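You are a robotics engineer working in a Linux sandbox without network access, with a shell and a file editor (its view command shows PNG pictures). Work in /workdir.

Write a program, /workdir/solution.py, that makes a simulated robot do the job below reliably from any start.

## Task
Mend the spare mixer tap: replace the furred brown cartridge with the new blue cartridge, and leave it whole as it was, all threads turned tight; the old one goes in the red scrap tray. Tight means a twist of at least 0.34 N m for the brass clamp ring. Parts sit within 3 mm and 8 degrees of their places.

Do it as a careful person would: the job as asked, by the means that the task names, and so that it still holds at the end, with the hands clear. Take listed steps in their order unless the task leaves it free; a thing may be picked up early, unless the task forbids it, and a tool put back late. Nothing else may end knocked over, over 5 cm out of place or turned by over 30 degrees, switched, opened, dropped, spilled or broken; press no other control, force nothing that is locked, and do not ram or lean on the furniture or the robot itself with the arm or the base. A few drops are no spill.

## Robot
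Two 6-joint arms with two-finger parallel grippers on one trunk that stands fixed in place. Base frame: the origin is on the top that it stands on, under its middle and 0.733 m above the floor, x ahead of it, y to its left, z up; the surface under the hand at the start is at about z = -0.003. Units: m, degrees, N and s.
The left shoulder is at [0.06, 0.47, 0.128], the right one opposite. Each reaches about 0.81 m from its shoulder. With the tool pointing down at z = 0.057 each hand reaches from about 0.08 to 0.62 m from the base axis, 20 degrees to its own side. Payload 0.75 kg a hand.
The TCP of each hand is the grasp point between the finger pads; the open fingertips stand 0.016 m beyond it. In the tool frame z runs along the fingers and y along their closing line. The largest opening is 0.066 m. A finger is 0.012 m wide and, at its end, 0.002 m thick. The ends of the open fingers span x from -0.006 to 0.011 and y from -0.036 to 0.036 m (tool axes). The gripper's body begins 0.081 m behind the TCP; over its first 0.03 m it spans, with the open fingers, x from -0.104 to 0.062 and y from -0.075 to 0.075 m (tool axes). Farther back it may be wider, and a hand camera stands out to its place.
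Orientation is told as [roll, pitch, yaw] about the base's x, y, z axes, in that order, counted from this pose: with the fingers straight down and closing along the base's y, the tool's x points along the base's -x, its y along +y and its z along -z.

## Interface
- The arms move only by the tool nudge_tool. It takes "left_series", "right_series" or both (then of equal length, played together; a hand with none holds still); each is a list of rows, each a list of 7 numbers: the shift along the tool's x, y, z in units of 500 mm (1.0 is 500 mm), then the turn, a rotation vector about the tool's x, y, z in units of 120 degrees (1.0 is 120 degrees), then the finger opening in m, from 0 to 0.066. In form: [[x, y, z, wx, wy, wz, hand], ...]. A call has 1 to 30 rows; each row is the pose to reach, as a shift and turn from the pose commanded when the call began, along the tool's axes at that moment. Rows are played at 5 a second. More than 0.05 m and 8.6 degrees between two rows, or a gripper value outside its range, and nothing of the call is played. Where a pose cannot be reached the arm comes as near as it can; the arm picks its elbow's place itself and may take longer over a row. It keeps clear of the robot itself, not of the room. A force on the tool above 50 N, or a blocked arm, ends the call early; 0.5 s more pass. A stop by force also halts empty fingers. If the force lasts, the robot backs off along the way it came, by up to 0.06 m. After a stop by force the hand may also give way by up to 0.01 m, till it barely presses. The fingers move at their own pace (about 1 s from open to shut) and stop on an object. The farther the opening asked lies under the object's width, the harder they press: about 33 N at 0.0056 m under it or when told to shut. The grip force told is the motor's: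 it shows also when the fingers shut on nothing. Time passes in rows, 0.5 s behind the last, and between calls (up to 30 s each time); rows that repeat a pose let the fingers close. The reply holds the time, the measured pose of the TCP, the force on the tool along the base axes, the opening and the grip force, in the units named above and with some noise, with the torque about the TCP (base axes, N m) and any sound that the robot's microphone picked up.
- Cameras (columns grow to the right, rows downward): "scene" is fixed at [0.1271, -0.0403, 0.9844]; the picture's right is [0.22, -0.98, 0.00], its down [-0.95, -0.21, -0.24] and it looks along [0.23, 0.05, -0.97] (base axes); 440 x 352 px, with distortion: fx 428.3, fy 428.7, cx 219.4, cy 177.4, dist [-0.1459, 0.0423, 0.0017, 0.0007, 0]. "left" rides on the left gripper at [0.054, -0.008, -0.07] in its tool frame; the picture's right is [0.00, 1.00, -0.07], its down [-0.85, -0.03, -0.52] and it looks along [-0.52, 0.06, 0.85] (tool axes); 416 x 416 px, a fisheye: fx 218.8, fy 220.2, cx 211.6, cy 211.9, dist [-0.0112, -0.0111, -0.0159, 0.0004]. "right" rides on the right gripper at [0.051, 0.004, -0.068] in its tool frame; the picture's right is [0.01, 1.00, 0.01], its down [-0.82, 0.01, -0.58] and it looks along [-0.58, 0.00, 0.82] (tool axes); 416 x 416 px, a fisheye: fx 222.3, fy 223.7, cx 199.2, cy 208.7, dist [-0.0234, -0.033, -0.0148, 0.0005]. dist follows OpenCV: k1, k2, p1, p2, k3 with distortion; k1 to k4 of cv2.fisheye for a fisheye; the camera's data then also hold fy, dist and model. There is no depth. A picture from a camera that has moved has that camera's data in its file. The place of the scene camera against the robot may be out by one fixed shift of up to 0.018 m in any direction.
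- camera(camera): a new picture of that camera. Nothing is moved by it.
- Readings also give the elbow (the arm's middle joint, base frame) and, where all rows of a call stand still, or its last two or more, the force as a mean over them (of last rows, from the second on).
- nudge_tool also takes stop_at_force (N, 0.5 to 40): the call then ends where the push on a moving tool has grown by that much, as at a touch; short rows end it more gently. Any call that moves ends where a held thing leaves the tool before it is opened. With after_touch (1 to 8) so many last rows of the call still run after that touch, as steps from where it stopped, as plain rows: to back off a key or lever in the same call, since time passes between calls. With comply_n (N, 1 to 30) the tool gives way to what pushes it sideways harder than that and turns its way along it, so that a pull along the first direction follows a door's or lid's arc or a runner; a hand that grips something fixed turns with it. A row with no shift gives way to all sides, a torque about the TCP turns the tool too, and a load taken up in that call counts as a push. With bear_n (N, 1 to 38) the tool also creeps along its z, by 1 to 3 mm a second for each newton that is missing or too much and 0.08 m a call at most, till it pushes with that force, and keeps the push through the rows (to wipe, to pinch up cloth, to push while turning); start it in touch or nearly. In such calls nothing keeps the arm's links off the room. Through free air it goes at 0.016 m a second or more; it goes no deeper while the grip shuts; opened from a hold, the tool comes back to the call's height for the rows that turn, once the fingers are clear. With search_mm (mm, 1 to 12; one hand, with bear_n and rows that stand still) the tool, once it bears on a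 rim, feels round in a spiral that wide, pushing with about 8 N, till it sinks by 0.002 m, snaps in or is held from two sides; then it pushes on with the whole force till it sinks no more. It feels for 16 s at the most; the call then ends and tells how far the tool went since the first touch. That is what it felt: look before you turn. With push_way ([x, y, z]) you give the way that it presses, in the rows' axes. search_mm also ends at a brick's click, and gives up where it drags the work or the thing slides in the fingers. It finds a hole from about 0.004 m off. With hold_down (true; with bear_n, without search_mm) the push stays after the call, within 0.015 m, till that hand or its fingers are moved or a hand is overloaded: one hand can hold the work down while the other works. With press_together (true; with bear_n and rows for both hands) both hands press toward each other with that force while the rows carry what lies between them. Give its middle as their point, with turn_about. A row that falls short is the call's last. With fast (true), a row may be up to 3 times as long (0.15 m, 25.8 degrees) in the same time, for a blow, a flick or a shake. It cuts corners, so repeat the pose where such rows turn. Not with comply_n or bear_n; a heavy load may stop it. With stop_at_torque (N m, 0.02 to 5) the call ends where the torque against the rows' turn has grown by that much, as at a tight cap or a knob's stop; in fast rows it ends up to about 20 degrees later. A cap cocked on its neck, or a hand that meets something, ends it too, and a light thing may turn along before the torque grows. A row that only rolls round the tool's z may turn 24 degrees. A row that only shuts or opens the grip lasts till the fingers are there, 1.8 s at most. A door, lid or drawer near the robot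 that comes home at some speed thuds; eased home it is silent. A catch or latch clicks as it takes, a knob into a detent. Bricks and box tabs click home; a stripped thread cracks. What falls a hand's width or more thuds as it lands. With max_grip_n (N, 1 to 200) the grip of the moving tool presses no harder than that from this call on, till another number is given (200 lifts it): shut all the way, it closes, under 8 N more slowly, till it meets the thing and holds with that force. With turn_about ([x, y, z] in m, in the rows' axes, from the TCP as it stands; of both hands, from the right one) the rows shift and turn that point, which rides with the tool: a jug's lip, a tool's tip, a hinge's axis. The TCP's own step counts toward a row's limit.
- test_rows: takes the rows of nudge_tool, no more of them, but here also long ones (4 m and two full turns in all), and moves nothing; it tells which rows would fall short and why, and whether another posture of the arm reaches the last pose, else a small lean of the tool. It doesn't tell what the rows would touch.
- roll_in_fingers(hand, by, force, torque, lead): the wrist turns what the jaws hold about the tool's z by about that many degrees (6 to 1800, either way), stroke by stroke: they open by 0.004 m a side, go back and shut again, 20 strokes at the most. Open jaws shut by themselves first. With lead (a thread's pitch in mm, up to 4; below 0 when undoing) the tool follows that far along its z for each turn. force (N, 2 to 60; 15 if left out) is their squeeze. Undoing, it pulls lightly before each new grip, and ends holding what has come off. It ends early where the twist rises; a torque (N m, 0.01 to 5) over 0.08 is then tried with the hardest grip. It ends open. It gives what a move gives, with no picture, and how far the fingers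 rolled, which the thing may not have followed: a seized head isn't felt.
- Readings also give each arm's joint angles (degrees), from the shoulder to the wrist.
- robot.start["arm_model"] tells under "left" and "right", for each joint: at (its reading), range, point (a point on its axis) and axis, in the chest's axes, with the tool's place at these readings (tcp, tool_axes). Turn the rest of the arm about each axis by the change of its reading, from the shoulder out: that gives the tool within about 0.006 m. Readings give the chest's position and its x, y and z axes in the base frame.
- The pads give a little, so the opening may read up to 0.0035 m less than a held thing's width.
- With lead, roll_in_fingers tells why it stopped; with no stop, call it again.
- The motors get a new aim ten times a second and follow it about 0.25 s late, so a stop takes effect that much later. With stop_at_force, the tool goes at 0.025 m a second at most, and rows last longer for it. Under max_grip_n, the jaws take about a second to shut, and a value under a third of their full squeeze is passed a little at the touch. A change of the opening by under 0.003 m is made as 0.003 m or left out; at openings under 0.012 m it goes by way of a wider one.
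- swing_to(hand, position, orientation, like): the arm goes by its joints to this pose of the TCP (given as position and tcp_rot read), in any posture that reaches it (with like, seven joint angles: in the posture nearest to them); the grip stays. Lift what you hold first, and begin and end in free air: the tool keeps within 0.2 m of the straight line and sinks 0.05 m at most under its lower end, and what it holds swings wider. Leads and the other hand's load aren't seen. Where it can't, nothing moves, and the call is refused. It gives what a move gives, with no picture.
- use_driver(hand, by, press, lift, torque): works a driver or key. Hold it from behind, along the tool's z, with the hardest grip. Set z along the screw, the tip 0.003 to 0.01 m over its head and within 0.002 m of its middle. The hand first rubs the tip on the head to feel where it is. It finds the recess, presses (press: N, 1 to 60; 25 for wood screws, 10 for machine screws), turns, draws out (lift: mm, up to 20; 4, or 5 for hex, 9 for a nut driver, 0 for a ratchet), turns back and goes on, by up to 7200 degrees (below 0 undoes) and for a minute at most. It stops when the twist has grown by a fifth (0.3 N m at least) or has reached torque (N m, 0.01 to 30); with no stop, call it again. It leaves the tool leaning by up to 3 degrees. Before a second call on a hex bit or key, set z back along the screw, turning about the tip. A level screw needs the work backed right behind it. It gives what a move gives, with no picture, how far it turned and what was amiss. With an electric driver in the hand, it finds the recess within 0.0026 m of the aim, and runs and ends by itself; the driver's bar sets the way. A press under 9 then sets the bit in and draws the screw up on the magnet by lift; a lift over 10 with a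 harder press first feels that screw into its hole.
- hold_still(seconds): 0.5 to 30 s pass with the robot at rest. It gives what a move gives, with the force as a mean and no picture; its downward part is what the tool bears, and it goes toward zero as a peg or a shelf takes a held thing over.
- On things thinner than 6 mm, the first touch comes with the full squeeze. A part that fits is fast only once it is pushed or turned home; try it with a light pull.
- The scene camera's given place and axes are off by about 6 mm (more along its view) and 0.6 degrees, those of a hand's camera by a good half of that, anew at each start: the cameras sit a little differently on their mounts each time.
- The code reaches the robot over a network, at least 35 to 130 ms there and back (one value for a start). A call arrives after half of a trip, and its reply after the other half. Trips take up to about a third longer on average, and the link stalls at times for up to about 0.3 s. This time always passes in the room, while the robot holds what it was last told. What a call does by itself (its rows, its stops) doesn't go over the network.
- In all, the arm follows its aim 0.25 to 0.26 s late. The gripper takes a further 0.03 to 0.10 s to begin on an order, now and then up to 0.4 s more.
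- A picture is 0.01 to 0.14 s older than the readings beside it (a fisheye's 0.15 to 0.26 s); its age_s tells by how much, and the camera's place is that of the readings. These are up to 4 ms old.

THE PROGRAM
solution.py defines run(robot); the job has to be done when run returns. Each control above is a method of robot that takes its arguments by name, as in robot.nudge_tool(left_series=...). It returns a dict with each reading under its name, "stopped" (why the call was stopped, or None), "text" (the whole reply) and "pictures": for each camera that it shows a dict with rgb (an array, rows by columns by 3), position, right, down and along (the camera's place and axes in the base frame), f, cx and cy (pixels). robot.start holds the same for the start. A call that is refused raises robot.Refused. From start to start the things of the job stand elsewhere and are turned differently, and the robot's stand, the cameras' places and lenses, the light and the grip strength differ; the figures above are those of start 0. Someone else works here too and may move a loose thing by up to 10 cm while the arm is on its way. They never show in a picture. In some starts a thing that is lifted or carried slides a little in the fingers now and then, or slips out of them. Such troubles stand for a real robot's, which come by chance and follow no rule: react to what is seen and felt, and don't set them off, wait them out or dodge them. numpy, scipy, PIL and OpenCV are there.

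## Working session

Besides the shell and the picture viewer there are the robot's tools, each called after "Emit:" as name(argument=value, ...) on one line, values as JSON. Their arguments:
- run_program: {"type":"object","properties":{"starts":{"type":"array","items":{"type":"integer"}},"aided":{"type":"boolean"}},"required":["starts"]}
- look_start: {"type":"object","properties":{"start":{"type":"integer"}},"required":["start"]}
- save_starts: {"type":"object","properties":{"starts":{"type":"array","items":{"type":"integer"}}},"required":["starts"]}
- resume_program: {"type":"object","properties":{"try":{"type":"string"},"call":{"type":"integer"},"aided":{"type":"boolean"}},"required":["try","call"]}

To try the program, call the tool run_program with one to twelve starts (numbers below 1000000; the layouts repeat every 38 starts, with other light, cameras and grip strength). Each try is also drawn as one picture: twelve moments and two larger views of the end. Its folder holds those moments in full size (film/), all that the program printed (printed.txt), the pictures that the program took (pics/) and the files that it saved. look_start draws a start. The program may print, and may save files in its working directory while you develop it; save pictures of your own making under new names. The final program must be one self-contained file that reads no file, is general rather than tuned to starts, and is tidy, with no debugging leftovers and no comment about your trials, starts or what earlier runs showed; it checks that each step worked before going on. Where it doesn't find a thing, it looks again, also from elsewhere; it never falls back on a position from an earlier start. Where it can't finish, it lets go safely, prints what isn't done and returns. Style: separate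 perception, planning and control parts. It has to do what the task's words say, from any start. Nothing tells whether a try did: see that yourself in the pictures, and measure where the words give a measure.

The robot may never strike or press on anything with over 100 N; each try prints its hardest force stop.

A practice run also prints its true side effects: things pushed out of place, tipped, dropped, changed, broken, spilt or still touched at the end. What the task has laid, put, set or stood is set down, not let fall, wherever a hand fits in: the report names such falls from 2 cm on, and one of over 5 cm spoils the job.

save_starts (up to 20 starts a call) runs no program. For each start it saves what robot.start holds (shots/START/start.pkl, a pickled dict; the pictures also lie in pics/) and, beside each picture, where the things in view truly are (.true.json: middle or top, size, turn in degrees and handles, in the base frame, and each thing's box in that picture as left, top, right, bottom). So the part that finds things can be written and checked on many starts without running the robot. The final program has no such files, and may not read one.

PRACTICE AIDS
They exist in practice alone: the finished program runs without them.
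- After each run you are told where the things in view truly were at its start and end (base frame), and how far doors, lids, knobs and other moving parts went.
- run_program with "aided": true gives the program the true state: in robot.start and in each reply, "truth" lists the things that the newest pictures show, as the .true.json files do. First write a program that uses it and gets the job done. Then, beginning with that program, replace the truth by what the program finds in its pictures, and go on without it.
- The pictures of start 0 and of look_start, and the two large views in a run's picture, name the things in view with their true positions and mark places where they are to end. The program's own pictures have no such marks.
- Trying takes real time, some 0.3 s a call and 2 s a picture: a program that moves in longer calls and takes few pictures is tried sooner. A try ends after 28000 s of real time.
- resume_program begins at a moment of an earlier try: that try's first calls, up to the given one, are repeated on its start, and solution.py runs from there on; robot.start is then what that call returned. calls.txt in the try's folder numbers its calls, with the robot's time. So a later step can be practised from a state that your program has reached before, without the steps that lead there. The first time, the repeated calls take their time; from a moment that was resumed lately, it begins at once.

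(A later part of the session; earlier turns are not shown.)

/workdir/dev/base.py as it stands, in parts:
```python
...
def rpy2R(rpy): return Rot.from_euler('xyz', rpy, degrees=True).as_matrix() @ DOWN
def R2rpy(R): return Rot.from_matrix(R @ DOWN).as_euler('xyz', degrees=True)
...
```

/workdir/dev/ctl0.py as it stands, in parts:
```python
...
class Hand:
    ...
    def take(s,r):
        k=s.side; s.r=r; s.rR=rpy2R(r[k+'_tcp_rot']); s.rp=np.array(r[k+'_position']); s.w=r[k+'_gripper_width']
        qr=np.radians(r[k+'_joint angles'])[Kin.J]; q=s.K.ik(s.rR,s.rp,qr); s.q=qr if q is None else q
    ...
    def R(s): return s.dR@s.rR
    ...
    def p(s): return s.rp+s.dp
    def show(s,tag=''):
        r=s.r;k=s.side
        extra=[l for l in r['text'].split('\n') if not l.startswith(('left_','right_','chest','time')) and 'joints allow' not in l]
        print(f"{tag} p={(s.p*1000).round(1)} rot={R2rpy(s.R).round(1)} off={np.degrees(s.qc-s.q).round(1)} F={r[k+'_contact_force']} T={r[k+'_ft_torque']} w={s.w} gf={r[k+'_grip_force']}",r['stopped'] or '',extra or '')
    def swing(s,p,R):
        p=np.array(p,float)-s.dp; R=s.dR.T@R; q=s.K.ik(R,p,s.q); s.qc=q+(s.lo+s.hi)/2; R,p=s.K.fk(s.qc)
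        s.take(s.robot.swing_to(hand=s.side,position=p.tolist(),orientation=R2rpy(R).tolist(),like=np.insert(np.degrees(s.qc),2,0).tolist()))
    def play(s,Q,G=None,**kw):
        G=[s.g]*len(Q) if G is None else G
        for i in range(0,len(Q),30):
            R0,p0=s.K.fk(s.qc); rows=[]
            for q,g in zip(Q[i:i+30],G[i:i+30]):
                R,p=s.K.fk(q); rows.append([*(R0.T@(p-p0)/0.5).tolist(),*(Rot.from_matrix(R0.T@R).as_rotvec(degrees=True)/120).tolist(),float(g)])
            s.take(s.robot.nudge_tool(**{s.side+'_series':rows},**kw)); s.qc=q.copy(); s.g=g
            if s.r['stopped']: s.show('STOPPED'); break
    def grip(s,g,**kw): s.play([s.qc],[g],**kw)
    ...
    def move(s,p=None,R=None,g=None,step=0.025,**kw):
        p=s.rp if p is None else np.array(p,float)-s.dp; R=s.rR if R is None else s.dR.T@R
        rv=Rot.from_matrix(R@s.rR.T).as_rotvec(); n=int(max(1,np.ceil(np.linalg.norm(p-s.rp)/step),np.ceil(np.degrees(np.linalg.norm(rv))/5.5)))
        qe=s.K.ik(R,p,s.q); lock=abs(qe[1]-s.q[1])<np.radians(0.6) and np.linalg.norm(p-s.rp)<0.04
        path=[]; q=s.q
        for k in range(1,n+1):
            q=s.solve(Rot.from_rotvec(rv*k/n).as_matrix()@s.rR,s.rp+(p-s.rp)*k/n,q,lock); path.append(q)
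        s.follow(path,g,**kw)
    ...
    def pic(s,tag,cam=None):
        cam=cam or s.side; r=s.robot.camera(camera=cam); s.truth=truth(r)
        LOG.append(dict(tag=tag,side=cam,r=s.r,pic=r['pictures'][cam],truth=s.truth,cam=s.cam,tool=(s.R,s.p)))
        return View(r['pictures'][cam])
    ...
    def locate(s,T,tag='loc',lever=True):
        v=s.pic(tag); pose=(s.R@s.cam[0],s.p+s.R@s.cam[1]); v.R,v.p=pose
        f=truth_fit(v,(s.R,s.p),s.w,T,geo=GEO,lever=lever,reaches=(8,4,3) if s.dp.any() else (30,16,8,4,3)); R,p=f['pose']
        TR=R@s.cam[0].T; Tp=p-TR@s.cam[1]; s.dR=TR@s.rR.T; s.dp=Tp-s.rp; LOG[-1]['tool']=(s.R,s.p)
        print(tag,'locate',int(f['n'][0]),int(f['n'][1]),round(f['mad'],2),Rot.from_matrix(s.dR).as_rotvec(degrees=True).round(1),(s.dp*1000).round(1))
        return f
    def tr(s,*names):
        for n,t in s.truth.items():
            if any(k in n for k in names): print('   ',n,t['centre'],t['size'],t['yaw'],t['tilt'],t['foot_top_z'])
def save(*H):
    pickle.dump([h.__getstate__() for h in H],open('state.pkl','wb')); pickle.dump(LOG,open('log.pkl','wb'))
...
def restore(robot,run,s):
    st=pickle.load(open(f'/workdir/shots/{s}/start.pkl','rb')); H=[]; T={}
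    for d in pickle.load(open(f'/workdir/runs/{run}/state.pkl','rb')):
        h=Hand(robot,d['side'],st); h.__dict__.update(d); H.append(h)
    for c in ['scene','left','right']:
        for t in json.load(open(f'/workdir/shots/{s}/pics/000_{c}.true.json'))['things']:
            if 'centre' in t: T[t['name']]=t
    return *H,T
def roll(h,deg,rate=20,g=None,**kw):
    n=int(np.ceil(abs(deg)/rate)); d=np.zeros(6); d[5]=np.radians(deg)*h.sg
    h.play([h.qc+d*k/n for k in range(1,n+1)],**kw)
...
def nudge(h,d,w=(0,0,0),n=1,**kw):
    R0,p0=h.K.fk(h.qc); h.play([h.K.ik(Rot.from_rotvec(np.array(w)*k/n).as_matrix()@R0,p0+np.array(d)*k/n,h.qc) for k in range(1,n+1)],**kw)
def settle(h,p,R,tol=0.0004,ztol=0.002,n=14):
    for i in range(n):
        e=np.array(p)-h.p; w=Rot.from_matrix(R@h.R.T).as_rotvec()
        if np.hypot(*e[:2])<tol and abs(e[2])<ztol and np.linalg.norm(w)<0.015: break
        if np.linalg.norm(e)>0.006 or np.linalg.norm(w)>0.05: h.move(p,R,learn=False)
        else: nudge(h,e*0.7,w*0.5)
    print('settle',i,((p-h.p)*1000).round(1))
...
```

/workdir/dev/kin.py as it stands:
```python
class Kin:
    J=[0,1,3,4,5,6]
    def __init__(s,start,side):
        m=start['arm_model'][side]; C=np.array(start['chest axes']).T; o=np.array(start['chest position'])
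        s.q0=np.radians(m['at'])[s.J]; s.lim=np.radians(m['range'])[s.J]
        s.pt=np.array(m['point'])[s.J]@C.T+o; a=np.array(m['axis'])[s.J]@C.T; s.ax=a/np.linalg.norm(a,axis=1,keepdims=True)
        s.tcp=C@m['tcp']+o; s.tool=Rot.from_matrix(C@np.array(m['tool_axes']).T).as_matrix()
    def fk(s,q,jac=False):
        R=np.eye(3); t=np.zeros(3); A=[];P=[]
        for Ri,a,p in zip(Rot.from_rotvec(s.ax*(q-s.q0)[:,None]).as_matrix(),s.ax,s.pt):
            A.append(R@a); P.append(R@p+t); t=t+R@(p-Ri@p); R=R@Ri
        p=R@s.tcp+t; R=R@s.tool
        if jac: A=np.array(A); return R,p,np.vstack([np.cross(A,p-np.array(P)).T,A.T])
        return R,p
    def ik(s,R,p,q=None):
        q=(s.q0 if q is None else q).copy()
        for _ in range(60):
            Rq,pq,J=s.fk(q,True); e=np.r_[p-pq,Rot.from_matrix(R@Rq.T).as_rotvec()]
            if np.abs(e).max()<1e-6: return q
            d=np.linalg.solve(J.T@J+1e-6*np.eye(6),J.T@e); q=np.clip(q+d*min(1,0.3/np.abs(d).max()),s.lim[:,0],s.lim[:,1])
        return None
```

```bash
cd /workdir && head -30 runs/016_start0/printed.txt | tr -s ' '
```

```text
0 [51.89 21.55 72.86 -1.26 85.48 61.56] [-0.41 0.96 -1.8 1.04 0.42 -5.13] [ 3.5 -4.9 1.6]
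0 -2.0 [50.64 21.38 73.17 -0.49 85.18 60.95] [-0.57 -0.57 0.67 1.19 -0.77 -5.22] [0.2 0.5 1.1]
0 +2.0 [51.41 21.41 73.08 -1.48 85.17 61.7 ] [-0.65 -0.31 0.19 1.17 -0.41 -5.24] [1.3 0.4 1.5]
0 +0.0 [51.43 21.44 73.03 -1.39 85.24 61.61] [-0.58 -0.45 0.44 1.24 -0.6 -5.19] [0.3 0.2 1.2]
0 -0.5 [51.34 21.24 73.36 -1.12 85.03 61.4 ] [-0.52 -0.29 0.18 1.16 -0.39 -5.12] [ 0.5 -0.2 1.4]
0 -0.5 [51.16 21.04 73.71 -0.93 84.75 61.11] [-0.46 -0.4 0.36 1.1 -0.53 -5.05] [ 0.1 -0.2 1.3]
0 -0.5 [51. 21.09 73.65 -0.85 84.81 61.24] [-0.62 -0.66 0.81 1.23 -0.85 -5.33] [0.2 0.9 1.1]
0 +1.5 [51.17 21.11 73.61 -1.21 84.86 61.25] [-0.55 -0.31 0.15 1.18 -0.45 -5.22] [ 0.8 -0.4 1.7]
1 -3.0 [51.48 18.75 73.74 -1.41 85.39 61.41] [-0.58 -0.36 0.34 1.23 -0.58 -5.21] [ 0.6 -0.1 1.1]
1 +3.0 [51.51 19.32 73.9 -1.43 85.1 61.46] [-0.43 -0.2 -0.22 1.1 -0.12 -5.12] [ 0.4 -1.1 2.7]
1 +0.0 [51.49 19.43 73.86 -1.39 85.16 61.44] [-0.54 -0.26 0.14 1.17 -0.46 -5.23] [ 0.7 -0.5 1.4]
1 -0.8 [51.47 19.65 73.81 -1.41 85.45 61.43] [-0.46 -0.29 0.15 1.12 -0.43 -5.17] [ 0.2 -0.7 1.5]
1 -0.8 [51.54 19.63 73.84 -1.32 85.49 61.49] [-0.61 -0.26 0.13 1.27 -0.38 -5.3 ] [ 0.8 -0.2 1.4]
1 -0.8 [51.51 19.27 73.74 -1.22 85.55 61.44] [-0.48 -0. -0.05 1.14 -0.23 -5.13] [ 0.5 -0.8 0.3]
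1 +2.2 [51.53 19.4 73.78 -1.13 85.42 61.46] [-0.5 -0.34 0.23 1.1 -0.47 -5.15] [ 0.5 -0.3 1.5]
2 -2.0 [51.53 19.69 72.29 -1.22 85.54 61.43] [-0.56 -0.23 0.17 1.23 -0.38 -5.17] [ 0.5 -0.2 0.9]
2 +2.0 [51.55 19.7 73.28 -1.43 85.34 61.49] [-0.46 -0.1 -0.19 1.17 -0.24 -5.15] [ 0.6 -1.3 1.8]
2 +0.0 [51.55 19.7 73.28 -1.43 85.34 61.49] [-0.48 -0.19 0. 1.16 -0.34 -5.18] [ 0.5 -0.9 1.5]
2 -0.5 [51.55 19.71 73.28 -1.34 85.38 61.49] [-0.57 -0.37 0.31 1.25 -0.53 -5.22] [ 0.4 -0.1 1.3]
2 -0.5 [51.53 19.73 73.29 -1.3 85.26 61.47] [-0.52 -0.33 0.25 1.18 -0.51 -5.19] [ 0.5 -0.3 1.4]
2 -0.5 [51.52 19.72 73.19 -1.25 85.28 61.45] [-0.5 -0.25 0.07 1.19 -0.36 -5.16] [ 0.4 -0.7 1.6]
2 +1.5 [51.52 19.69 73.77 -1.26 85.18 61.47] [-0.5 -0.1 -0.22 1.16 -0.24 -5.11] [ 1. -1.2 2. ]
3 -2.0 [51.51 19.75 73.96 -3.3 85.31 61.54] [-0.53 -0.25 0.08 1.29 -0.45 -5.22] [ 0.4 -0.9 1.4]
3 +2.0 [51.63 19.76 73.96 -1.59 85.31 61.51] [-0.49 -0.37 0.3 1.05 -0.52 -5.14] [ 0.4 -0.1 1.4]
3 +0.0 [51.65 19.72 74.03 -1.46 85.25 61.52] [-0.48 -0.21 0.04 1.14 -0.34 -5.09] [ 0.5 -0.7 1.4]
3 -0.5 [51.67 19.74 73.98 -1.6 85.54 61.56] [-0.57 -0.39 0.35 1.24 -0.61 -5.2 ] [ 0.5 -0.2 1.2]
3 -0.5 [51.64 19.68 74.07 -1.9 85.22 61.54] [-0.44 -0.19 0.02 1.12 -0.3 -5.1 ] [ 0.2 -0.8 1.4]
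3 -0.5 [51.63 19.69 74.03 -2.49 85.28 61.59] [-0.5 -0.38 0.35 1.17 -0.57 -5.2 ] [ 0.1 -0.3 1.1]
3 +1.5 [51.63 19.74 73.98 -1.47 85.49 61.6 ] [-0.5 -0.45 0.45 1.07 -0.66 -5.18] [0.3 0. 1.2]
4 -2.0 [51.65 19.8 73.88 -1.38 84.11 61.6 ] [-0.5 -0.28 0.17 1.11 -0.37 -5.17] [ 0.4 -0.2 1.4]
```

```bash
cd /workdir && cat > dev/e6.py <<'E'
def down(h,p,R,step=0.002,fmax=13):
    out=[]; q=h.qc.copy(); q[1]=h.q[1]-np.radians(0.6); h.play([q])
    for i in range(60):
        e=np.array(p)-h.p; w=Rot.from_matrix(R@h.R.T).as_rotvec()
        if e[2]>-0.0003: break
        nudge(h,[*np.clip(e[:2]*0.5,-0.001,0.001),-step],w*0.3); F=h.r[h.side+'_contact_force'][2]; e=(h.p-p)*1000
        out.append(f"{e[0]:.1f},{e[1]:.1f},{h.p[2]*1000:.1f}:{F:.0f}{h.r.get('heard','')}")
        if F>fmax: break
    print('down',' '.join(out[-9:]))
def run(robot):
    L,Rr,T=restore(robot,'015_start0',0); R=rpy2R([0,0,5]); c=np.array([0.375,0.05,0]); T['spare mixer tap']['centre'][1]=0.0473
    try:
        for off in (3.5,2.5,1.5,-1.5,-2.5,0):
            o=c+[0.0008,off/1000,0]
            settle(L,o+[0,0,0.16],R); L.locate(T,lever=False)
            down(L,o+[0,0,0.105],R); L.pic('on'); L.tr('ring','spare')
            if off: L.move(o+[0,0,0.16],R,learn=False,step=0.005)
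        for k in range(6):
            roll(L,-30,10); L.show(); 
        L.pic('on'); L.tr('ring','spare')
    finally: save(L,Rr)
E
cat dev/base.py dev/vis0.py dev/kin.py dev/ctl0.py dev/e6.py > solution.py
```

```text
(no output)
```

Emit:
resume_program(try="015_start0", call=379, aided=true)

```text
start 0: the program ran to its end; ended at 539 s after 241 calls; force stops 0; side effects: tap ring is still touched; picture: runs/017_start0/film.png
truly, at the start (base frame, m): new blue cartridge middle [0.331, 0.169, 0.041], turned -8.0 degrees; chrome cover middle [0.375, 0.047, 0.105], turned -85.0 degrees; tap lever middle [0.343, 0.045, 0.146], turned -85.0 degrees; red scrap tray top [0.425, -0.164, 0.011], turned 101.0 degrees; spare mixer tap middle [0.344, 0.045, 0.053], turned -85.0 degrees; red scrap tray middle [0.425, -0.164, 0.019], turned 101.0 degrees; mixer work board middle [0.345, 0.045, 0.002], turned -85.0 degrees; mixer tap leaflet middle [0.62, 0.137, 0.12], turned -82.0 degrees
truly, at the end (base frame, m): new blue cartridge middle [0.332, 0.169, 0.041], turned -8.0 degrees; brass clamp ring middle [0.374, 0.051, 0.109], turned -132.0 degrees; chrome cover middle [0.419, 0.252, 0.025], turned -84.0 degrees; tap lever middle [0.29, 0.279, 0.023], turned -85.0 degrees; furred brown cartridge middle [0.375, 0.051, 0.113], turned -84.0 degrees; red scrap tray top [0.425, -0.164, 0.011], turned 101.0 degrees; spare mixer tap middle [0.344, 0.048, 0.053], turned -84.0 degrees; mixer work board middle [0.345, 0.045, 0.002], turned -85.0 degrees; red scrap tray middle [0.425, -0.164, 0.019], turned 101.0 degrees; mixer tap leaflet middle [0.62, 0.137, 0.12], turned -82.0 degrees
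,114.5:9 -0.6,-0.2,114.5:13
    brass clamp ring [0.375, 0.05, 0.109] [0.048, 0.048, 0.024] 41.0 0 [0.098, 0.121]
    spare mixer tap [0.344, 0.047, 0.053] [0.164, 0.174, 0.092] -85.0 0 [0.007, 0.099]
settle 13 [-0.8  0.1  1. ]
loc locate 119 44 0.12 [-1.1  0.8 -5.4] [ 0.7 -1.5 -0.4]
down -1.1,1.5,123.2:-0 -0.7,1.1,123.2:-4 -0.3,0.4,124.2:-6 0.1,-0.2,123.6:-3 0.1,-0.2,123.5:0 0.4,-0.5,123.5:4 0.4,-0.6,123.4:4 0.4,-0.6,123.3:0 0.4,-0.9,123.2:14
    brass clamp ring [0.375, 0.049, 0.118] [0.048, 0.048, 0.024] 42.0 1 [0.105, 0.13]
    spare mixer tap [0.344, 0.048, 0.053] [0.164, 0.174, 0.092] -84.0 0 [0.007, 0.099]
settle 13 [ 0.1 -0.2 -0.7]
loc locate 118 47 0.11 [-1.   0.8 -5.4] [ 0.7 -1.4 -0.5]
down -0.5,0.3,123.2:1 -0.7,1.6,123.6:-5 -0.7,1.7,123.3:-3 -0.7,1.7,123.3:-3 -0.3,0.8,123.2:2 0.3,-0.6,123.1:3 0.4,-0.7,123.1:12 0.5,-0.7,123.0:5 0.6,-0.9,123.0:17
    brass clamp ring [0.375, 0.048, 0.118] [0.048, 0.048, 0.024] 42.0 1 [0.106, 0.13]
    spare mixer tap [0.344, 0.048, 0.053] [0.164, 0.174, 0.092] -84.0 0 [0.007, 0.099]
settle 11 [ 0.2  0.2 -0.7]
loc locate 120 45 0.12 [-0.9  0.7 -5.4] [ 0.5 -1.4 -0.2]
down 0.1,-0.3,130.1:6 -0.3,-0.0,126.7:6 -0.6,0.2,123.2:6 -0.3,0.4,118.1:6 0.5,0.1,118.2:6 -0.1,0.4,115.1:11 -0.0,0.4,115.1:11 -0.0,0.4,115.1:12 -0.0,0.4,115.1:14
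    brass clamp ring [0.374, 0.051, 0.109] [0.048, 0.048, 0.024] 45.0 0 [0.098, 0.121]
    spare mixer tap [0.344, 0.048, 0.053] [0.164, 0.174, 0.092] -84.0 0 [0.007, 0.099]
 p=[375.9  50.4 114.8] rot=[ -0.2  -0.3 -24.6] off=[ 0.1 -0.2 -0.5  0.1 -0.1 -0.3] F=[4.8, -5.2, 9.6] T=[0.34, 0.05, 0.09] w=0.0462 gf=30.5  
 p=[375.9  50.4 114.8] rot=[ -0.1  -0.3 -54.5] off=[ 0.1 -0.3 -0.4  0.  -0.3 -0.3] F=[-3.8, 5.2, -1.6] T=[-0.09, -0.18, 0.04] w=0.0462 gf=30.0  
 p=[376.   50.4 114.6] rot=[  0.1  -0.3 -84.3] off=[ 0.1 -0.3 -0.4  0.1 -0.2 -0.7] F=[-0.3, 2.3, 1.8] T=[-0.05, 0.29, 0.05] w=0.046 gf=30.2  
 p=[375.9  50.6 114.3] rot=[   0.2   -0.2 -114.4] off=[ 0.1 -0.3 -0.5  0.1 -0.2 -0.6] F=[-4.9, 7.3, 0.4] T=[0.09, 0.34, 0.05] w=0.046 gf=29.9  
 p=[376.2  50.5 114.1] rot=[   0.3   -0.2 -144.7] off=[ 0.2 -0.3 -0.5 -0.  -0.1 -0.2] F=[-10.5, 15.1, -3.2] T=[0.24, 0.09, 0.04] w=0.046 gf=29.6  
 p=[376.1  50.2 114. ] rot=[   0.4    0.1 -174.5] off=[ 0.1 -0.3 -0.6  0.1  0.1 -0.4] F=[7.9, -9.7, 9.8] T=[0.45, 0.48, 0.0] w=0.0458 gf=29.6  
    brass clamp ring [0.374, 0.051, 0.109] [0.048, 0.048, 0.024] -132.0 0 [0.097, 0.12]
    spare mixer tap [0.344, 0.048, 0.053] [0.164, 0.174, 0.092] -84.0 0 [0.007, 0.099]
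```

```bash
cd /workdir && head -22 runs/017_start0/printed.txt | tr -s ' '; tail -1 runs/017_start0/calls.txt | cut -c1-200
```

```text
settle 13 [ 0.3 -0.1 -0.7]
loc locate 119 46 0.1 [-0.9 0.8 -4.9] [ 0.6 -0.8 -0.1]
down -0.2,-0.4,130.3:4 -0.3,0.4,130.4:-3 -0.3,0.4,130.4:6 -0.3,0.4,130.3:2 -0.2,0.4,130.3:2 -0.2,0.4,130.3:7 0.0,0.2,130.1:6 0.0,0.1,130.0:10 0.0,-0.6,129.8:16
 brass clamp ring [0.374, 0.054, 0.124] [0.048, 0.048, 0.024] 40.0 1 [0.112, 0.137]
 spare mixer tap [0.344, 0.047, 0.053] [0.164, 0.174, 0.092] -85.0 0 [0.007, 0.099]
settle 10 [0.1 0. 0.3]
loc locate 118 44 0.1 [-0.8 0.7 -4.9] [ 0.2 -0.4 -0.4]
down 0.1,0.0,139.2:6 -0.3,0.5,135.1:6 -0.0,0.1,134.6:6 -0.1,0.0,133.7:2 -0.1,-0.3,130.7:5 -0.3,0.3,127.3:6 -0.2,0.3,125.8:6 0.2,0.5,122.9:10 0.1,-0.2,122.9:14
 brass clamp ring [0.375, 0.053, 0.118] [0.048, 0.048, 0.024] 40.0 1 [0.105, 0.13]
 spare mixer tap [0.344, 0.047, 0.053] [0.164, 0.174, 0.092] -85.0 0 [0.007, 0.099]
settle 7 [ 0.2 0.3 -0.8]
loc locate 118 47 0.12 [-1.1 0.7 -4.9] [-0.7 0.4 -0.3]
down 0.0,0.0,124.2:5 -0.4,0.3,122.9:3 0.1,-1.5,119.8:6 -0.7,-0.5,115.7:4 -0.6,-0.3,114.7:10 -0.6,-0.3,114.6:11 -0.6,-0.3,114.5:12 -0.6,-0.3,114.5:9 -0.6,-0.2,114.5:13
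 brass clamp ring [0.375, 0.05, 0.109] [0.048, 0.048, 0.024] 41.0 0 [0.098, 0.121]
 spare mixer tap [0.344, 0.047, 0.053] [0.164, 0.174, 0.092] -85.0 0 [0.007, 0.099]
settle 13 [-0.8 0.1 1. ]
loc locate 119 44 0.12 [-1.1 0.8 -5.4] [ 0.7 -1.5 -0.4]
down -1.1,1.5,123.2:-0 -0.7,1.1,123.2:-4 -0.3,0.4,124.2:-6 0.1,-0.2,123.6:-3 0.1,-0.2,123.5:0 0.4,-0.5,123.5:4 0.4,-0.6,123.4:4 0.4,-0.6,123.3:0 0.4,-0.9,123.2:14
 brass clamp ring [0.375, 0.049, 0.118] [0.048, 0.048, 0.024] 42.0 1 [0.105, 0.13]
 spare mixer tap [0.344, 0.048, 0.053] [0.164, 0.174, 0.092] -84.0 0 [0.007, 0.099]
settle 13 [ 0.1 -0.2 -0.7]
loc locate 118 47 0.11 [-1. 0.8 -5.4] [ 0.7 -1.4 -0.5]
620 538.8 s camera
```

```bash
cd /workdir && sed -n 1,10p dev/e6.py >> dev/ctl0.py && sed -i '$d' dev/ctl0.py && tail -3 dev/ctl0.py && cat > dev/e7.py <<'E'
def run(robot):
    L,Rr,T=restore(robot,'017_start0',0); R=rpy2R([0,0,5]); c=np.array([0.375,0.051,0]); T['spare mixer tap']['centre'][1]=0.048;T['spare mixer tap']['yaw']=-84.4
    try:
        L.grip(0.062); roll(L,210,15); L.show()
        for i in range(3):
            t=time.time(); r=robot.roll_in_fingers(hand='left',by=1500,force=20,torque=0.5,lead=1.5); L.take(r); L.show(); print(r['time'],time.time()-t,[k for k in r if not k.startswith(('left','right'))])
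            L.pic('t'); L.tr('ring','spare')
            if r['stopped']: break
    finally: save(L,Rr)
E
cat dev/base.py dev/vis0.py dev/kin.py dev/ctl0.py dev/e7.py > solution.py
```

```text
        out.append(f"{e[0]:.1f},{e[1]:.1f},{h.p[2]*1000:.1f}:{F:.0f}{h.r.get('heard','')}")
        if F>fmax: break
    print('down',' '.join(out[-9:]))
```

Emit:
resume_program(try="017_start0", call=620, aided=true)

```text
start 0: the program ran to its end; ended at 587 s after 4 calls; force stops 0; side effects: none; picture: runs/018_start0/film.png
truly, at the start (base frame, m): new blue cartridge middle [0.331, 0.169, 0.041], turned -8.0 degrees; chrome cover middle [0.375, 0.047, 0.105], turned -85.0 degrees; tap lever middle [0.343, 0.045, 0.146], turned -85.0 degrees; red scrap tray top [0.425, -0.164, 0.011], turned 101.0 degrees; spare mixer tap middle [0.344, 0.045, 0.053], turned -85.0 degrees; red scrap tray middle [0.425, -0.164, 0.019], turned 101.0 degrees; mixer work board middle [0.345, 0.045, 0.002], turned -85.0 degrees; mixer tap leaflet middle [0.62, 0.137, 0.12], turned -82.0 degrees
truly, at the end (base frame, m): new blue cartridge middle [0.332, 0.169, 0.041], turned -8.0 degrees; brass clamp ring middle [0.374, 0.052, 0.108], turned -11.0 degrees; chrome cover middle [0.419, 0.252, 0.025], turned -84.0 degrees; tap lever middle [0.29, 0.279, 0.023], turned -85.0 degrees; furred brown cartridge middle [0.374, 0.051, 0.113], turned -83.0 degrees; red scrap tray top [0.425, -0.164, 0.011], turned 101.0 degrees; spare mixer tap middle [0.343, 0.049, 0.053], turned -84.0 degrees; mixer work board middle [0.345, 0.045, 0.002], turned -85.0 degrees; red scrap tray middle [0.425, -0.164, 0.019], turned 101.0 degrees; mixer tap leaflet middle [0.62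, 0.137, 0.12], turned -82.0 degrees
 p=[375.2  50.8 111. ] rot=[-0.   0.1 34.6] off=[ 0.1 -0.4 -1.  -0.   0.1  0.4] F=[-10.7, 14.2, -5.3] T=[-0.39, -0.16, -0.04] w=0.0617 gf=0.0  
 p=[375.1  50.6 155.3] rot=[  0.1  -0.5 128.7] off=[  0.1  -0.9   8.3   0.   -9.1 266.4] F=[-3.7, 5.3, -4.6] T=[-0.25, -0.35, -0.01] w=0.0659 gf=0.1 the force on the tool changed by as much as was asked; the commanded pose is now the measured one ['stopped: the force on the tool changed by as much as was asked; the commanded pose is now the measured one', 'fingers rolled: 241.0', 'strokes: 3']
586.5 33.0524046421051 ['stopped', 'text', 'time', 'chest position', 'chest axes', 'fingers rolled', 'strokes', 'truth', 'pictures']
    brass clamp ring [0.374, 0.052, 0.108] [0.048, 0.048, 0.024] -11.0 0 [0.096, 0.119]
    spare mixer tap [0.343, 0.049, 0.053] [0.164, 0.174, 0.092] -84.0 0 [0.007, 0.099]
```

```bash
cd /workdir && cat dev/e2.py dev/e3.py; cat runs/008_start0/printed.txt | tr -s ' ' | cut -c1-170 | head -40; python - <<'E'
import pickle
d=pickle.load(open('shots/0/start.pkl','rb')); print(d['arm_model']['left'])
E
```

```text
def run(robot):
    T=truth(robot.start); tap=np.array(T['chrome cover']['centre']); tap[2]=0
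    A={k:Arm(robot,k) for k in('left','right')}; D=[]
    side='left' if tap[1]>0 else 'right'
    def rec(a,tag,pic=True):
        r=dict(a.r); p=robot.camera(camera=a.side)['pictures'][a.side] if pic else None
        D.append(dict(tag=tag,side=a.side,r=r,pic=p,cp=a.cp.copy(),cR=a.cR.copy()))
    for k,a in A.items():
        sg=1 if k=='left' else -1
        p=[tap[0]-0.05,tap[1]+sg*0.25,0.25]
        a.r=robot.swing_to(hand=k,position=p,orientation=[0,0,0]); a.cp=np.array(p); a.cR=rpy2R([0,0,0]); a.show('swing')
        for g in (0.066,0.04,0.015):
            a.move(g=g,hold=1); rec(a,'finger')
        a.move(g=0.066)
    a=A[side]; sg=1 if side=='left' else -1
    c=tap+[-0.02,sg*0.03,0.2]
    for y in (0,-45,-90,-135,-90,-45,0,45,0):
        a.move(c,rpy2R([0,0,sg*y]),hold=1); rec(a,'roll')
    for d in ([0.0,sg*0.02,0],[0,0,0],[-0.02,0,0],[0,0,0],[0,0,0.02],[0,0,0],[0,sg*0.05,0],[0,sg*0.07,-0.06],[0,sg*0.07,0.04],[-0.08,sg*0.15,0]):
        a.move(c+d,hold=1); rec(a,'shift')
    for y in ([8,0,0],[0,0,0],[0,8,0],[0,0,0],[0,-8,0],[0,0,0]):
        a.move(c+[-0.03,sg*0.03,0],rpy2R(y),hold=1); rec(a,'tilt')
    a.move(c)
    for ax in range(3):
        for st in [1]*10+[-1]*20+[1]*10:
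            d=np.zeros(3); d[ax]=st*0.001; a.move(a.cp+d); rec(a,'step',False)
    pickle.dump((robot.start,D),open('d.pkl','wb'))
def run(robot):
    T=truth(robot.start); c=np.array(T['chrome cover']['centre']); c[2]=0
    L=Hand(robot,'left'); Rr=Hand(robot,'right')
    try:
        Rr.swing([0.30,-0.16,0.22],rpy2R([0,-10,60])); Rr.calibrate()
        R=rpy2R([0,0,5])
        L.swing([0.30,0.22,0.25],R); L.calibrate(); L.locate(T)
        L.goto(c+[0,0,0.2],R,verbose=True); L.locate(T)
        L.goto(c+[0,0,0.185],R,verbose=True); L.locate(T)
        L.goto(c+[0,0,0.148],R,verbose=True,step=0.01); L.locate(T)
        L.goto(c+[0,0,0.148],R,verbose=True); L.show('at')
        L.grip(0.0); L.show('grip'); L.locate(T); L.tr('lever')
        q0=L.qc.copy(); R0,p0=L.K.fk(q0)
        for k in range(1,13):
            L.play([L.K.ik(R0,p0+[0,0,0.004*k],q0)]); L.show(f'pull{k}')
        L.locate(T); L.tr('lever','spare','cover','cart'); Rr.pic('side'); 
    finally: save(L,Rr)
(20 -0.4 0.07)(15 -0.5 0.06)(10 -0.7 0.09)(5 -0.7 0.08)(3 -0.6 0.16)(1 -0.7 0.12)(-0 -1.0 0.17)(-2 -1.1 0.21)(-4 -1.2 0.28)(-6 -1.4 0.31)(-7 -2.0 0.39)(-9 -2.3 0.49)(-12 
 furred brown cartridge [0.375, 0.048, 0.112] [0.031, 0.031, 0.069] -85.0 0 [0.078, 0.147]
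 spare mixer tap [0.344, 0.045, 0.053] [0.164, 0.174, 0.092] -85.0 0 [0.007, 0.099]
(-29 -0.5 0.14)(-29 1.4 -0.35)(-27 1.7 -0.44)(-25 2.0 -0.47)(-23 1.5 -0.47)(-21 1.4 -0.37)(-18 0.9 -0.23)(-16 0.8 -0.18)(-14 1.0 -0.17)(-12 0.8 -0.18)(-10 0.7 -0.14)(-8 0
 p=[374.1 48.8 109. ] rot=[ 0. -0.5 -122.7] off=[-0. -2. -0.7 -0.1 0.2 3.4] F=[3.5, -5.6, -0.1] T=[0.14, 0.05, 0.02] w=0.0456 gf=32.6 
(117 6.7 -0.09) brass clamp ring [0.374, 0.05, 0.106] [0.048, 0.048, 0.024] -78.0 0 [0.094, 0.118]
 p=[374.8 49.5 110.1] rot=[ 0.1 -0.6 -122.5] off=[ 0.1 -1.9 -0.8 -0.2 0.3 6.1] F=[5.6, -7.3, -0.4] T=[-0.29, -0.1, 0.03] w=0.0456 gf=32.5 
(117 9.3 -0.04) brass clamp ring [0.374, 0.05, 0.107] [0.048, 0.048, 0.024] 161.0 0 [0.095, 0.119]
 p=[375.4 50.7 110.7] rot=[ -0.1 -0.7 -122.2] off=[ 0.3 -1.8 -0.7 -0.4 0. 8.5] F=[-15.4, 20.5, -10.0] T=[-0.44, -0.25, 0.01] w=0.0456 gf=33.0 
(117 11.7 -0.05) brass clamp ring [0.374, 0.05, 0.108] [0.048, 0.048, 0.024] 41.0 0 [0.096, 0.12]
 p=[376.4 51.1 111.1] rot=[ -0.1 -0.9 -122.2] off=[ 0.5 -1.8 -0.7 -0.5 0.1 10.9] F=[-5.1, 4.9, -0.5] T=[-0.08, -0.02, 0.02] w=0.0456 gf=32.4 
{'at': [49.69, 5.78, 0.01, 69.42, 0.0, 105.62, 49.53], 'range': [[-175.0, 175.0], [-104.0, 70.0], [0.0, 0.0], [2.0, 178.0], [-175.0, 175.0], [-105.0, 126.0], [-175.0, 175.0]], 'point': [[0.06, 0.47, -0.048], [0.06, 0.47, 0.0], [0.06, 0.47, 0.0], [0.1179, 0.4018, 0.2925], [0.243, 0.2543, 0.3436], [0.3055, 0.1806, 0.3692], [0.3045, 0.1818, 0.2644]], 'axis': [[0.0, 0.0, -1.0], [0.7625, 0.6469, 0.0], [0.0, 0.0, 0.0], [0.7625, 0.6469, 0.0], [-0.6255, 0.7372, -0.2555], [0.7626, 0.6469, -0.0001], [0.0093, -0.0108, 0.9999]], 'slides': [False, False, False, False, False, False, False], 'tcp': [0.3037, 0.1828, 0.1694], 'tool_axes': [[-1.0, 0.0019, 0.0085], [0.002, 0.9999, 0.0108], [-0.0085, 0.0108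, -0.9999]]}
```

```bash
cd /workdir && cat > dev/e7.py <<'E'
def run(robot):
    L,Rr,T=restore(robot,'017_start0',0); R=rpy2R([0,0,5]); c=np.array([0.375,0.051,0]); T['spare mixer tap']['centre'][1]=0.048;T['spare mixer tap']['yaw']=-84.4
    tq=lambda: L.r['left_ft_torque'][2]
    try:
        q=L.qc.copy(); q[1]=L.q[1]-np.radians(1.1); L.play([q])
        L.grip(0.066); roll(L,210,12); L.show()
        for i in range(8):
            L.grip(0.0); t=time.time(); y0=L.q[5]
            roll(L,-240,12,stop_at_torque=0.15); L.show(f'{np.degrees(L.q[5]-y0):.0f} {time.time()-t:.1f}s')
            if L.r['stopped']: L.qc=L.q.copy(); break
            L.grip(0.066); roll(L,240,12)
        L.pic('t'); L.tr('ring','spare')
        L.play([L.q+(L.lo+L.hi)/2]); L.show()
        for i in range(30):
            roll(L,-2,12); print(f'({np.degrees(L.q[5]):.0f} {tq()} {L.w})',end='')
            if tq()>0.55: break
        roll(L,2); L.grip(0.066); L.show(); L.pic('t'); L.tr('ring','spare')
        L.move(c+[0,0,0.18],L.R,learn=False,step=0.01); roll(L,-np.degrees(L.q[5]-L.K.ik(L.dR.T@R,L.rp,np.r_[L.q[:5],1])[5]),12); L.grip(0.066); L.locate(T,lever=False)
        g=np.array([0.419,0.252,0]); L.move(g+[0,0,0.17],R,learn=False); L.grip(0.066); L.locate(T,lever=False)
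        settle(L,g+[0,0,0.11],R); L.locate(T,lever=False)
        settle(L,g+[0,0,0.07],R); L.pic('cover'); down(L,g+[0,0,0.031],R); L.pic('cover'); L.grip(0.0); L.pic('cover'); L.tr('cover'); L.show()
        L.move(g+[0,0,0.185],R,learn=False); L.move(c+[0,0,0.185],R,learn=False); L.grip(0.0); L.locate(T,lever=False); L.tr('cover'); L.show()
    finally: save(L,Rr)
E
cat dev/base.py dev/vis0.py dev/kin.py dev/ctl0.py dev/e7.py > solution.py
```

```text
(no output)
```

Emit:
resume_program(try="017_start0", call=620, aided=true)

```text
start 0: the program crashed; ended at 668 s after 112 calls; force stops 0; side effects: tap cover is still touched; picture: runs/019_start0/film.png
truly, at the start (base frame, m): new blue cartridge middle [0.331, 0.169, 0.041], turned -8.0 degrees; chrome cover middle [0.375, 0.047, 0.105], turned -85.0 degrees; tap lever middle [0.343, 0.045, 0.146], turned -85.0 degrees; red scrap tray top [0.425, -0.164, 0.011], turned 101.0 degrees; spare mixer tap middle [0.344, 0.045, 0.053], turned -85.0 degrees; red scrap tray middle [0.425, -0.164, 0.019], turned 101.0 degrees; mixer work board middle [0.345, 0.045, 0.002], turned -85.0 degrees; mixer tap leaflet middle [0.62, 0.137, 0.12], turned -82.0 degrees
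truly, at the end (base frame, m): new blue cartridge middle [0.331, 0.169, 0.041], turned -8.0 degrees; brass clamp ring middle [0.374, 0.052, 0.104], turned -86.0 degrees; chrome cover middle [0.419, 0.248, 0.025], turned -83.0 degrees; tap lever middle [0.29, 0.279, 0.023], turned -85.0 degrees; furred brown cartridge middle [0.375, 0.051, 0.112], turned -87.0 degrees; red scrap tray top [0.425, -0.164, 0.011], turned 101.0 degrees; red scrap tray middle [0.425, -0.164, 0.018], turned 101.0 degrees; spare mixer tap middle [0.343, 0.051, 0.053], turned -88.0 degrees; mixer work board middle [0.345, 0.045, 0.002], turned -85.0 degrees; mixer tap leaflet middle [0.62, 0.137, 0.12], turned -82.0 degrees; pyjama basket middle [0.376, 0.605, 0.039], turned 5.0 degrees; blue pyjama top middle [0.366, 0.607, 0.033], its own corners (two of the hem, then the upper outer ends) [[0.378, 0.528, 0.003], [0.363, 0.6, 0.003], [0.46, 0.665, 0.002], [0.294, 0.545, 0.002]], the middle of its top edge [0.382, 0.693, 0.006], 21% lying open
mount asked; the commanded pose is now the measured one']
    brass clamp ring [0.375, 0.051, 0.104] [0.048, 0.048, 0.024] -88.0 0 [0.093, 0.116]
    spare mixer tap [0.344, 0.05, 0.053] [0.164, 0.174, 0.092] -88.0 0 [0.007, 0.099]
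 p=[375.1  51.3 112.3] rot=[  0.    0.  -37.9] off=[-0.1 -1.2 -0.2  0.1 -0.4 -2. ] F=[-13.8, 17.1, -15.1] T=[-0.46, -0.31, -0.5] w=0.046 gf=32.5  
(21 0.15 0.046)(20 0.3 0.0458)(18 0.38 0.0458)(17 0.58 0.0456) p=[375.9  51.  112.2] rot=[ -0.1  -0.1 -42.1] off=[ 0.  -1.2 -0.2  0.1 -0.2 -3.7] F=[-5.0, 7.4, -8.2] T=[-0.32, -0.31, -0.04] w=0.0655 gf=0.1  
    brass clamp ring [0.374, 0.052, 0.104] [0.048, 0.048, 0.024] -86.0 0 [0.093, 0.116]
    spare mixer tap [0.343, 0.051, 0.053] [0.164, 0.174, 0.092] -88.0 0 [0.007, 0.099]
loc locate 124 86 0.13 [-0.7  0.7 -1.5] [ 0.8 -1.6 -0.1]
loc locate 92 69 0.07 [-1.1  0.1 -1.5] [-9.5  1.8  1.3]
settle 13 [10.6 -2.6 -7.5]
loc locate 44 50 0.08 [-1.2  0.  -1.1] [-10.2   3.6   0.9]
settle 13 [10.7 -2.4 -8.4]
down -0.1,-0.4,46.2:6 0.0,-0.5,45.0:7 -0.4,0.1,42.4:6 0.3,0.0,40.0:5 0.4,-0.1,38.8:6 1.4,0.4,36.1:5 0.9,0.8,33.9:6 0.7,0.8,32.8:6 0.8,0.1,30.2:6
    chrome cover [0.419, 0.248, 0.025] [0.055, 0.055, 0.036] -83.0 0 [0.007, 0.043]
 p=[419.4 251.5  29.8] rot=[0. 0. 5.] off=[-0.3  2.7 -2.8 -0.7  0.8 -3.4] F=[5.6, -2.7, 9.4] T=[0.11, 0.53, -0.08] w=0.0533 gf=33.1  
Traceback (most recent call last):
  File "solution.py", line 368, in run
    L.move(g+[0,0,0.185],R,learn=False); L.move(c+[0,0,0.185],R,learn=False); L.grip(0.0); L.locate(T,lever=False); L.tr('cover'); L.show()
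    ~~~~~~^^^^^^^^^^^^^^^^^^^^^^^^^^^^^
  File "solution.py", line 282, in move
    s.follow(path,g,**kw)
    ~~~~~~~~^^^^^^^^^^^^^
  File "solution.py", line 264, in follow
    s.play(Q,None if g is None else [g]*len(Q),**kw)
    ~~~~~~^^^^^^^^^^^^^^^^^^^^^^^^^^^^^^^^^^^^^^^^^^
  File "solution.py", line 256, in play
    s.take(s.robot.nudge_tool(**{s.side+'_series':rows},**kw)); s.qc=q.copy(); s.g=g
           ~~~~~~~~~~~~~~~~~~^^^^^^^^^^^^^^^^^^^^^^^^^^^^^^^^
Refused: row 1 steps farther than a row can; nothing moved
```

```bash
cd /workdir && head -16 runs/019_start0/printed.txt | tr -s ' '; tail -1 runs/019_start0/calls.txt | cut -c1-200
```

```text
 p=[375.7 50.3 111.8] rot=[-0.3 0.1 34.4] off=[ 0.1 -1.1 -1. -0. 0.4 0.6] F=[0.0, -1.8, -1.2] T=[-0.09, -0.2, -0.04] w=0.0657 gf=0.1 
-239 8.0s p=[375.1 51.2 111.3] rot=[ 0. -0.1 155.4] off=[ 0.1 -1.2 -0.9 0.1 0.1 -0.4] F=[-4.5, 6.2, -0.1] T=[-0.25, -0.08, 0.06] w=0.0458 gf=32.8 
-239 7.0s p=[376. 50.5 111.4] rot=[ 0.2 -0. 155.7] off=[ 0.2 -1.3 -0.7 -0. 0.1 -0.6] F=[-11.6, 16.1, -6.8] T=[0.01, -0.36, 0.04] w=0.0456 gf=32.2 
-239 8.0s p=[375.9 50.3 111.5] rot=[ 0.2 0.1 155.5] off=[ 0.1 -1.3 -0.8 0. 0.2 -0.4] F=[-9.9, 14.1, -4.9] T=[-0.1, -0.25, 0.07] w=0.0456 gf=32.5 
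-239 8.0s p=[375.9 50.7 111.9] rot=[ 0.3 0.1 155.4] off=[ 0.2 -1.1 -1. -0.1 0.3 -0.2] F=[1.7, -2.8, 0.4] T=[0.59, 0.13, 0.06] w=0.0456 gf=32.5 
STOPPED p=[375.7 50.7 111.8] rot=[ -0.2 -0.2 -39.7] off=[ 0.1 -1.1 -1. 0. 0.2 -165.2] F=[0.0, 2.2, 0.2] T=[-0.11, -0.11, -0.76] w=0.0462 gf=32.4 stopped in row 8 (left hand): the torque grew by the amount asked; the commanded pose is now the measured one ['stopped in row 8 (left hand): the torque grew by the amount asked; the commanded pose is now the measured one']
-74 4.4s p=[375.7 50.7 111.8] rot=[ -0.2 -0.2 -39.7] off=[ 0.1 -1.1 -1. 0. 0.2 -165.2] F=[0.0, 2.2, 0.2] T=[-0.11, -0.11, -0.76] w=0.0462 gf=32.4 stopped in row 8 (left hand): the torque grew by the amount asked; the commanded pose is now the measured one ['stopped in row 8 (left hand): the torque grew by the amount asked; the commanded pose is now the measured one']
 brass clamp ring [0.375, 0.051, 0.104] [0.048, 0.048, 0.024] -88.0 0 [0.093, 0.116]
 spare mixer tap [0.344, 0.05, 0.053] [0.164, 0.174, 0.092] -88.0 0 [0.007, 0.099]
 p=[375.1 51.3 112.3] rot=[ 0. 0. -37.9] off=[-0.1 -1.2 -0.2 0.1 -0.4 -2. ] F=[-13.8, 17.1, -15.1] T=[-0.46, -0.31, -0.5] w=0.046 gf=32.5 
(21 0.15 0.046)(20 0.3 0.0458)(18 0.38 0.0458)(17 0.58 0.0456) p=[375.9 51. 112.2] rot=[ -0.1 -0.1 -42.1] off=[ 0. -1.2 -0.2 0.1 -0.2 -3.7] F=[-5.0, 7.4, -8.2] T=[-0.32, -0.31, -0.04] w=0.0655 gf=0.1 
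 brass clamp ring [0.374, 0.052, 0.104] [0.048, 0.048, 0.024] -86.0 0 [0.093, 0.116]
 spare mixer tap [0.343, 0.051, 0.053] [0.164, 0.174, 0.092] -88.0 0 [0.007, 0.099]
loc locate 124 86 0.13 [-0.7 0.7 -1.5] [ 0.8 -1.6 -0.1]
loc locate 92 69 0.07 [-1.1 0.1 -1.5] [-9.5 1.8 1.3]
settle 13 [10.6 -2.6 -7.5]
731 667.7 s camera
```

```bash
cd /workdir && cat > dev/e8.py <<'E'
def run(robot):
    L=Hand(robot,'left'); R=rpy2R([0,0,5]); D=[]
    L.swing([0.34,0.12,0.2],R)
    def sw(q):
        R,p=L.K.fk(q); L.qc=q.copy()
        L.take(robot.swing_to(hand='left',position=p.tolist(),orientation=R2rpy(R).tolist(),like=np.insert(np.degrees(q),2,0).tolist()))
    def pr(tag):
        J=L.K.fk(L.q,True)[2]; tau=J.T@np.r_[L.r['left_contact_force'],L.r['left_ft_torque']]
        D.append((tag,L.qc.copy(),L.q.copy(),tau,L.rp.copy(),L.r['time'],time.time()))
    for name,f in (('sw',sw),('nu',lambda q:L.play([q]))):
        e=np.zeros(6); e[4]=np.radians(1)
        for sg in (1,-1):
            for k in range(12): f(L.qc+sg*0.1*e); pr(name+'w')
        e=np.zeros(6); e[1]=np.radians(1)
        for sg in (-1,1):
            for k in range(14): f(L.qc+sg*0.3*e); pr(name+'s')
    pickle.dump(D,open('d.pkl','wb'))
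E
cat dev/base.py dev/vis0.py dev/kin.py dev/ctl0.py dev/e8.py > solution.py
```

```text
(no output)
```

Emit:
run_program(starts=[0], aided=true)

```text
start 0: the program ran to its end; ended at 82 s after 105 calls; force stops 0; side effects: none; picture: runs/020_start0/film.png
truly, at the start (base frame, m): new blue cartridge middle [0.331, 0.169, 0.041], turned -8.0 degrees; chrome cover middle [0.375, 0.047, 0.105], turned -85.0 degrees; tap lever middle [0.343, 0.045, 0.146], turned -85.0 degrees; red scrap tray top [0.425, -0.164, 0.011], turned 101.0 degrees; spare mixer tap middle [0.344, 0.045, 0.053], turned -85.0 degrees; red scrap tray middle [0.425, -0.164, 0.019], turned 101.0 degrees; mixer work board middle [0.345, 0.045, 0.002], turned -85.0 degrees; mixer tap leaflet middle [0.62, 0.137, 0.12], turned -82.0 degrees
truly, at the end (base frame, m): new blue cartridge middle [0.331, 0.169, 0.041], turned -8.0 degrees; chrome cover middle [0.375, 0.047, 0.105], turned -85.0 degrees; tap lever middle [0.343, 0.045, 0.146], turned -85.0 degrees; red scrap tray top [0.425, -0.164, 0.011], turned 101.0 degrees; spare mixer tap middle [0.344, 0.045, 0.053], turned -85.0 degrees; mixer work board middle [0.345, 0.045, 0.002], turned -85.0 degrees; mixer tap leaflet middle [0.62, 0.137, 0.12], turned -82.0 degrees; red scrap tray middle [0.425, -0.164, 0.019], turned 101.0 degrees
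```

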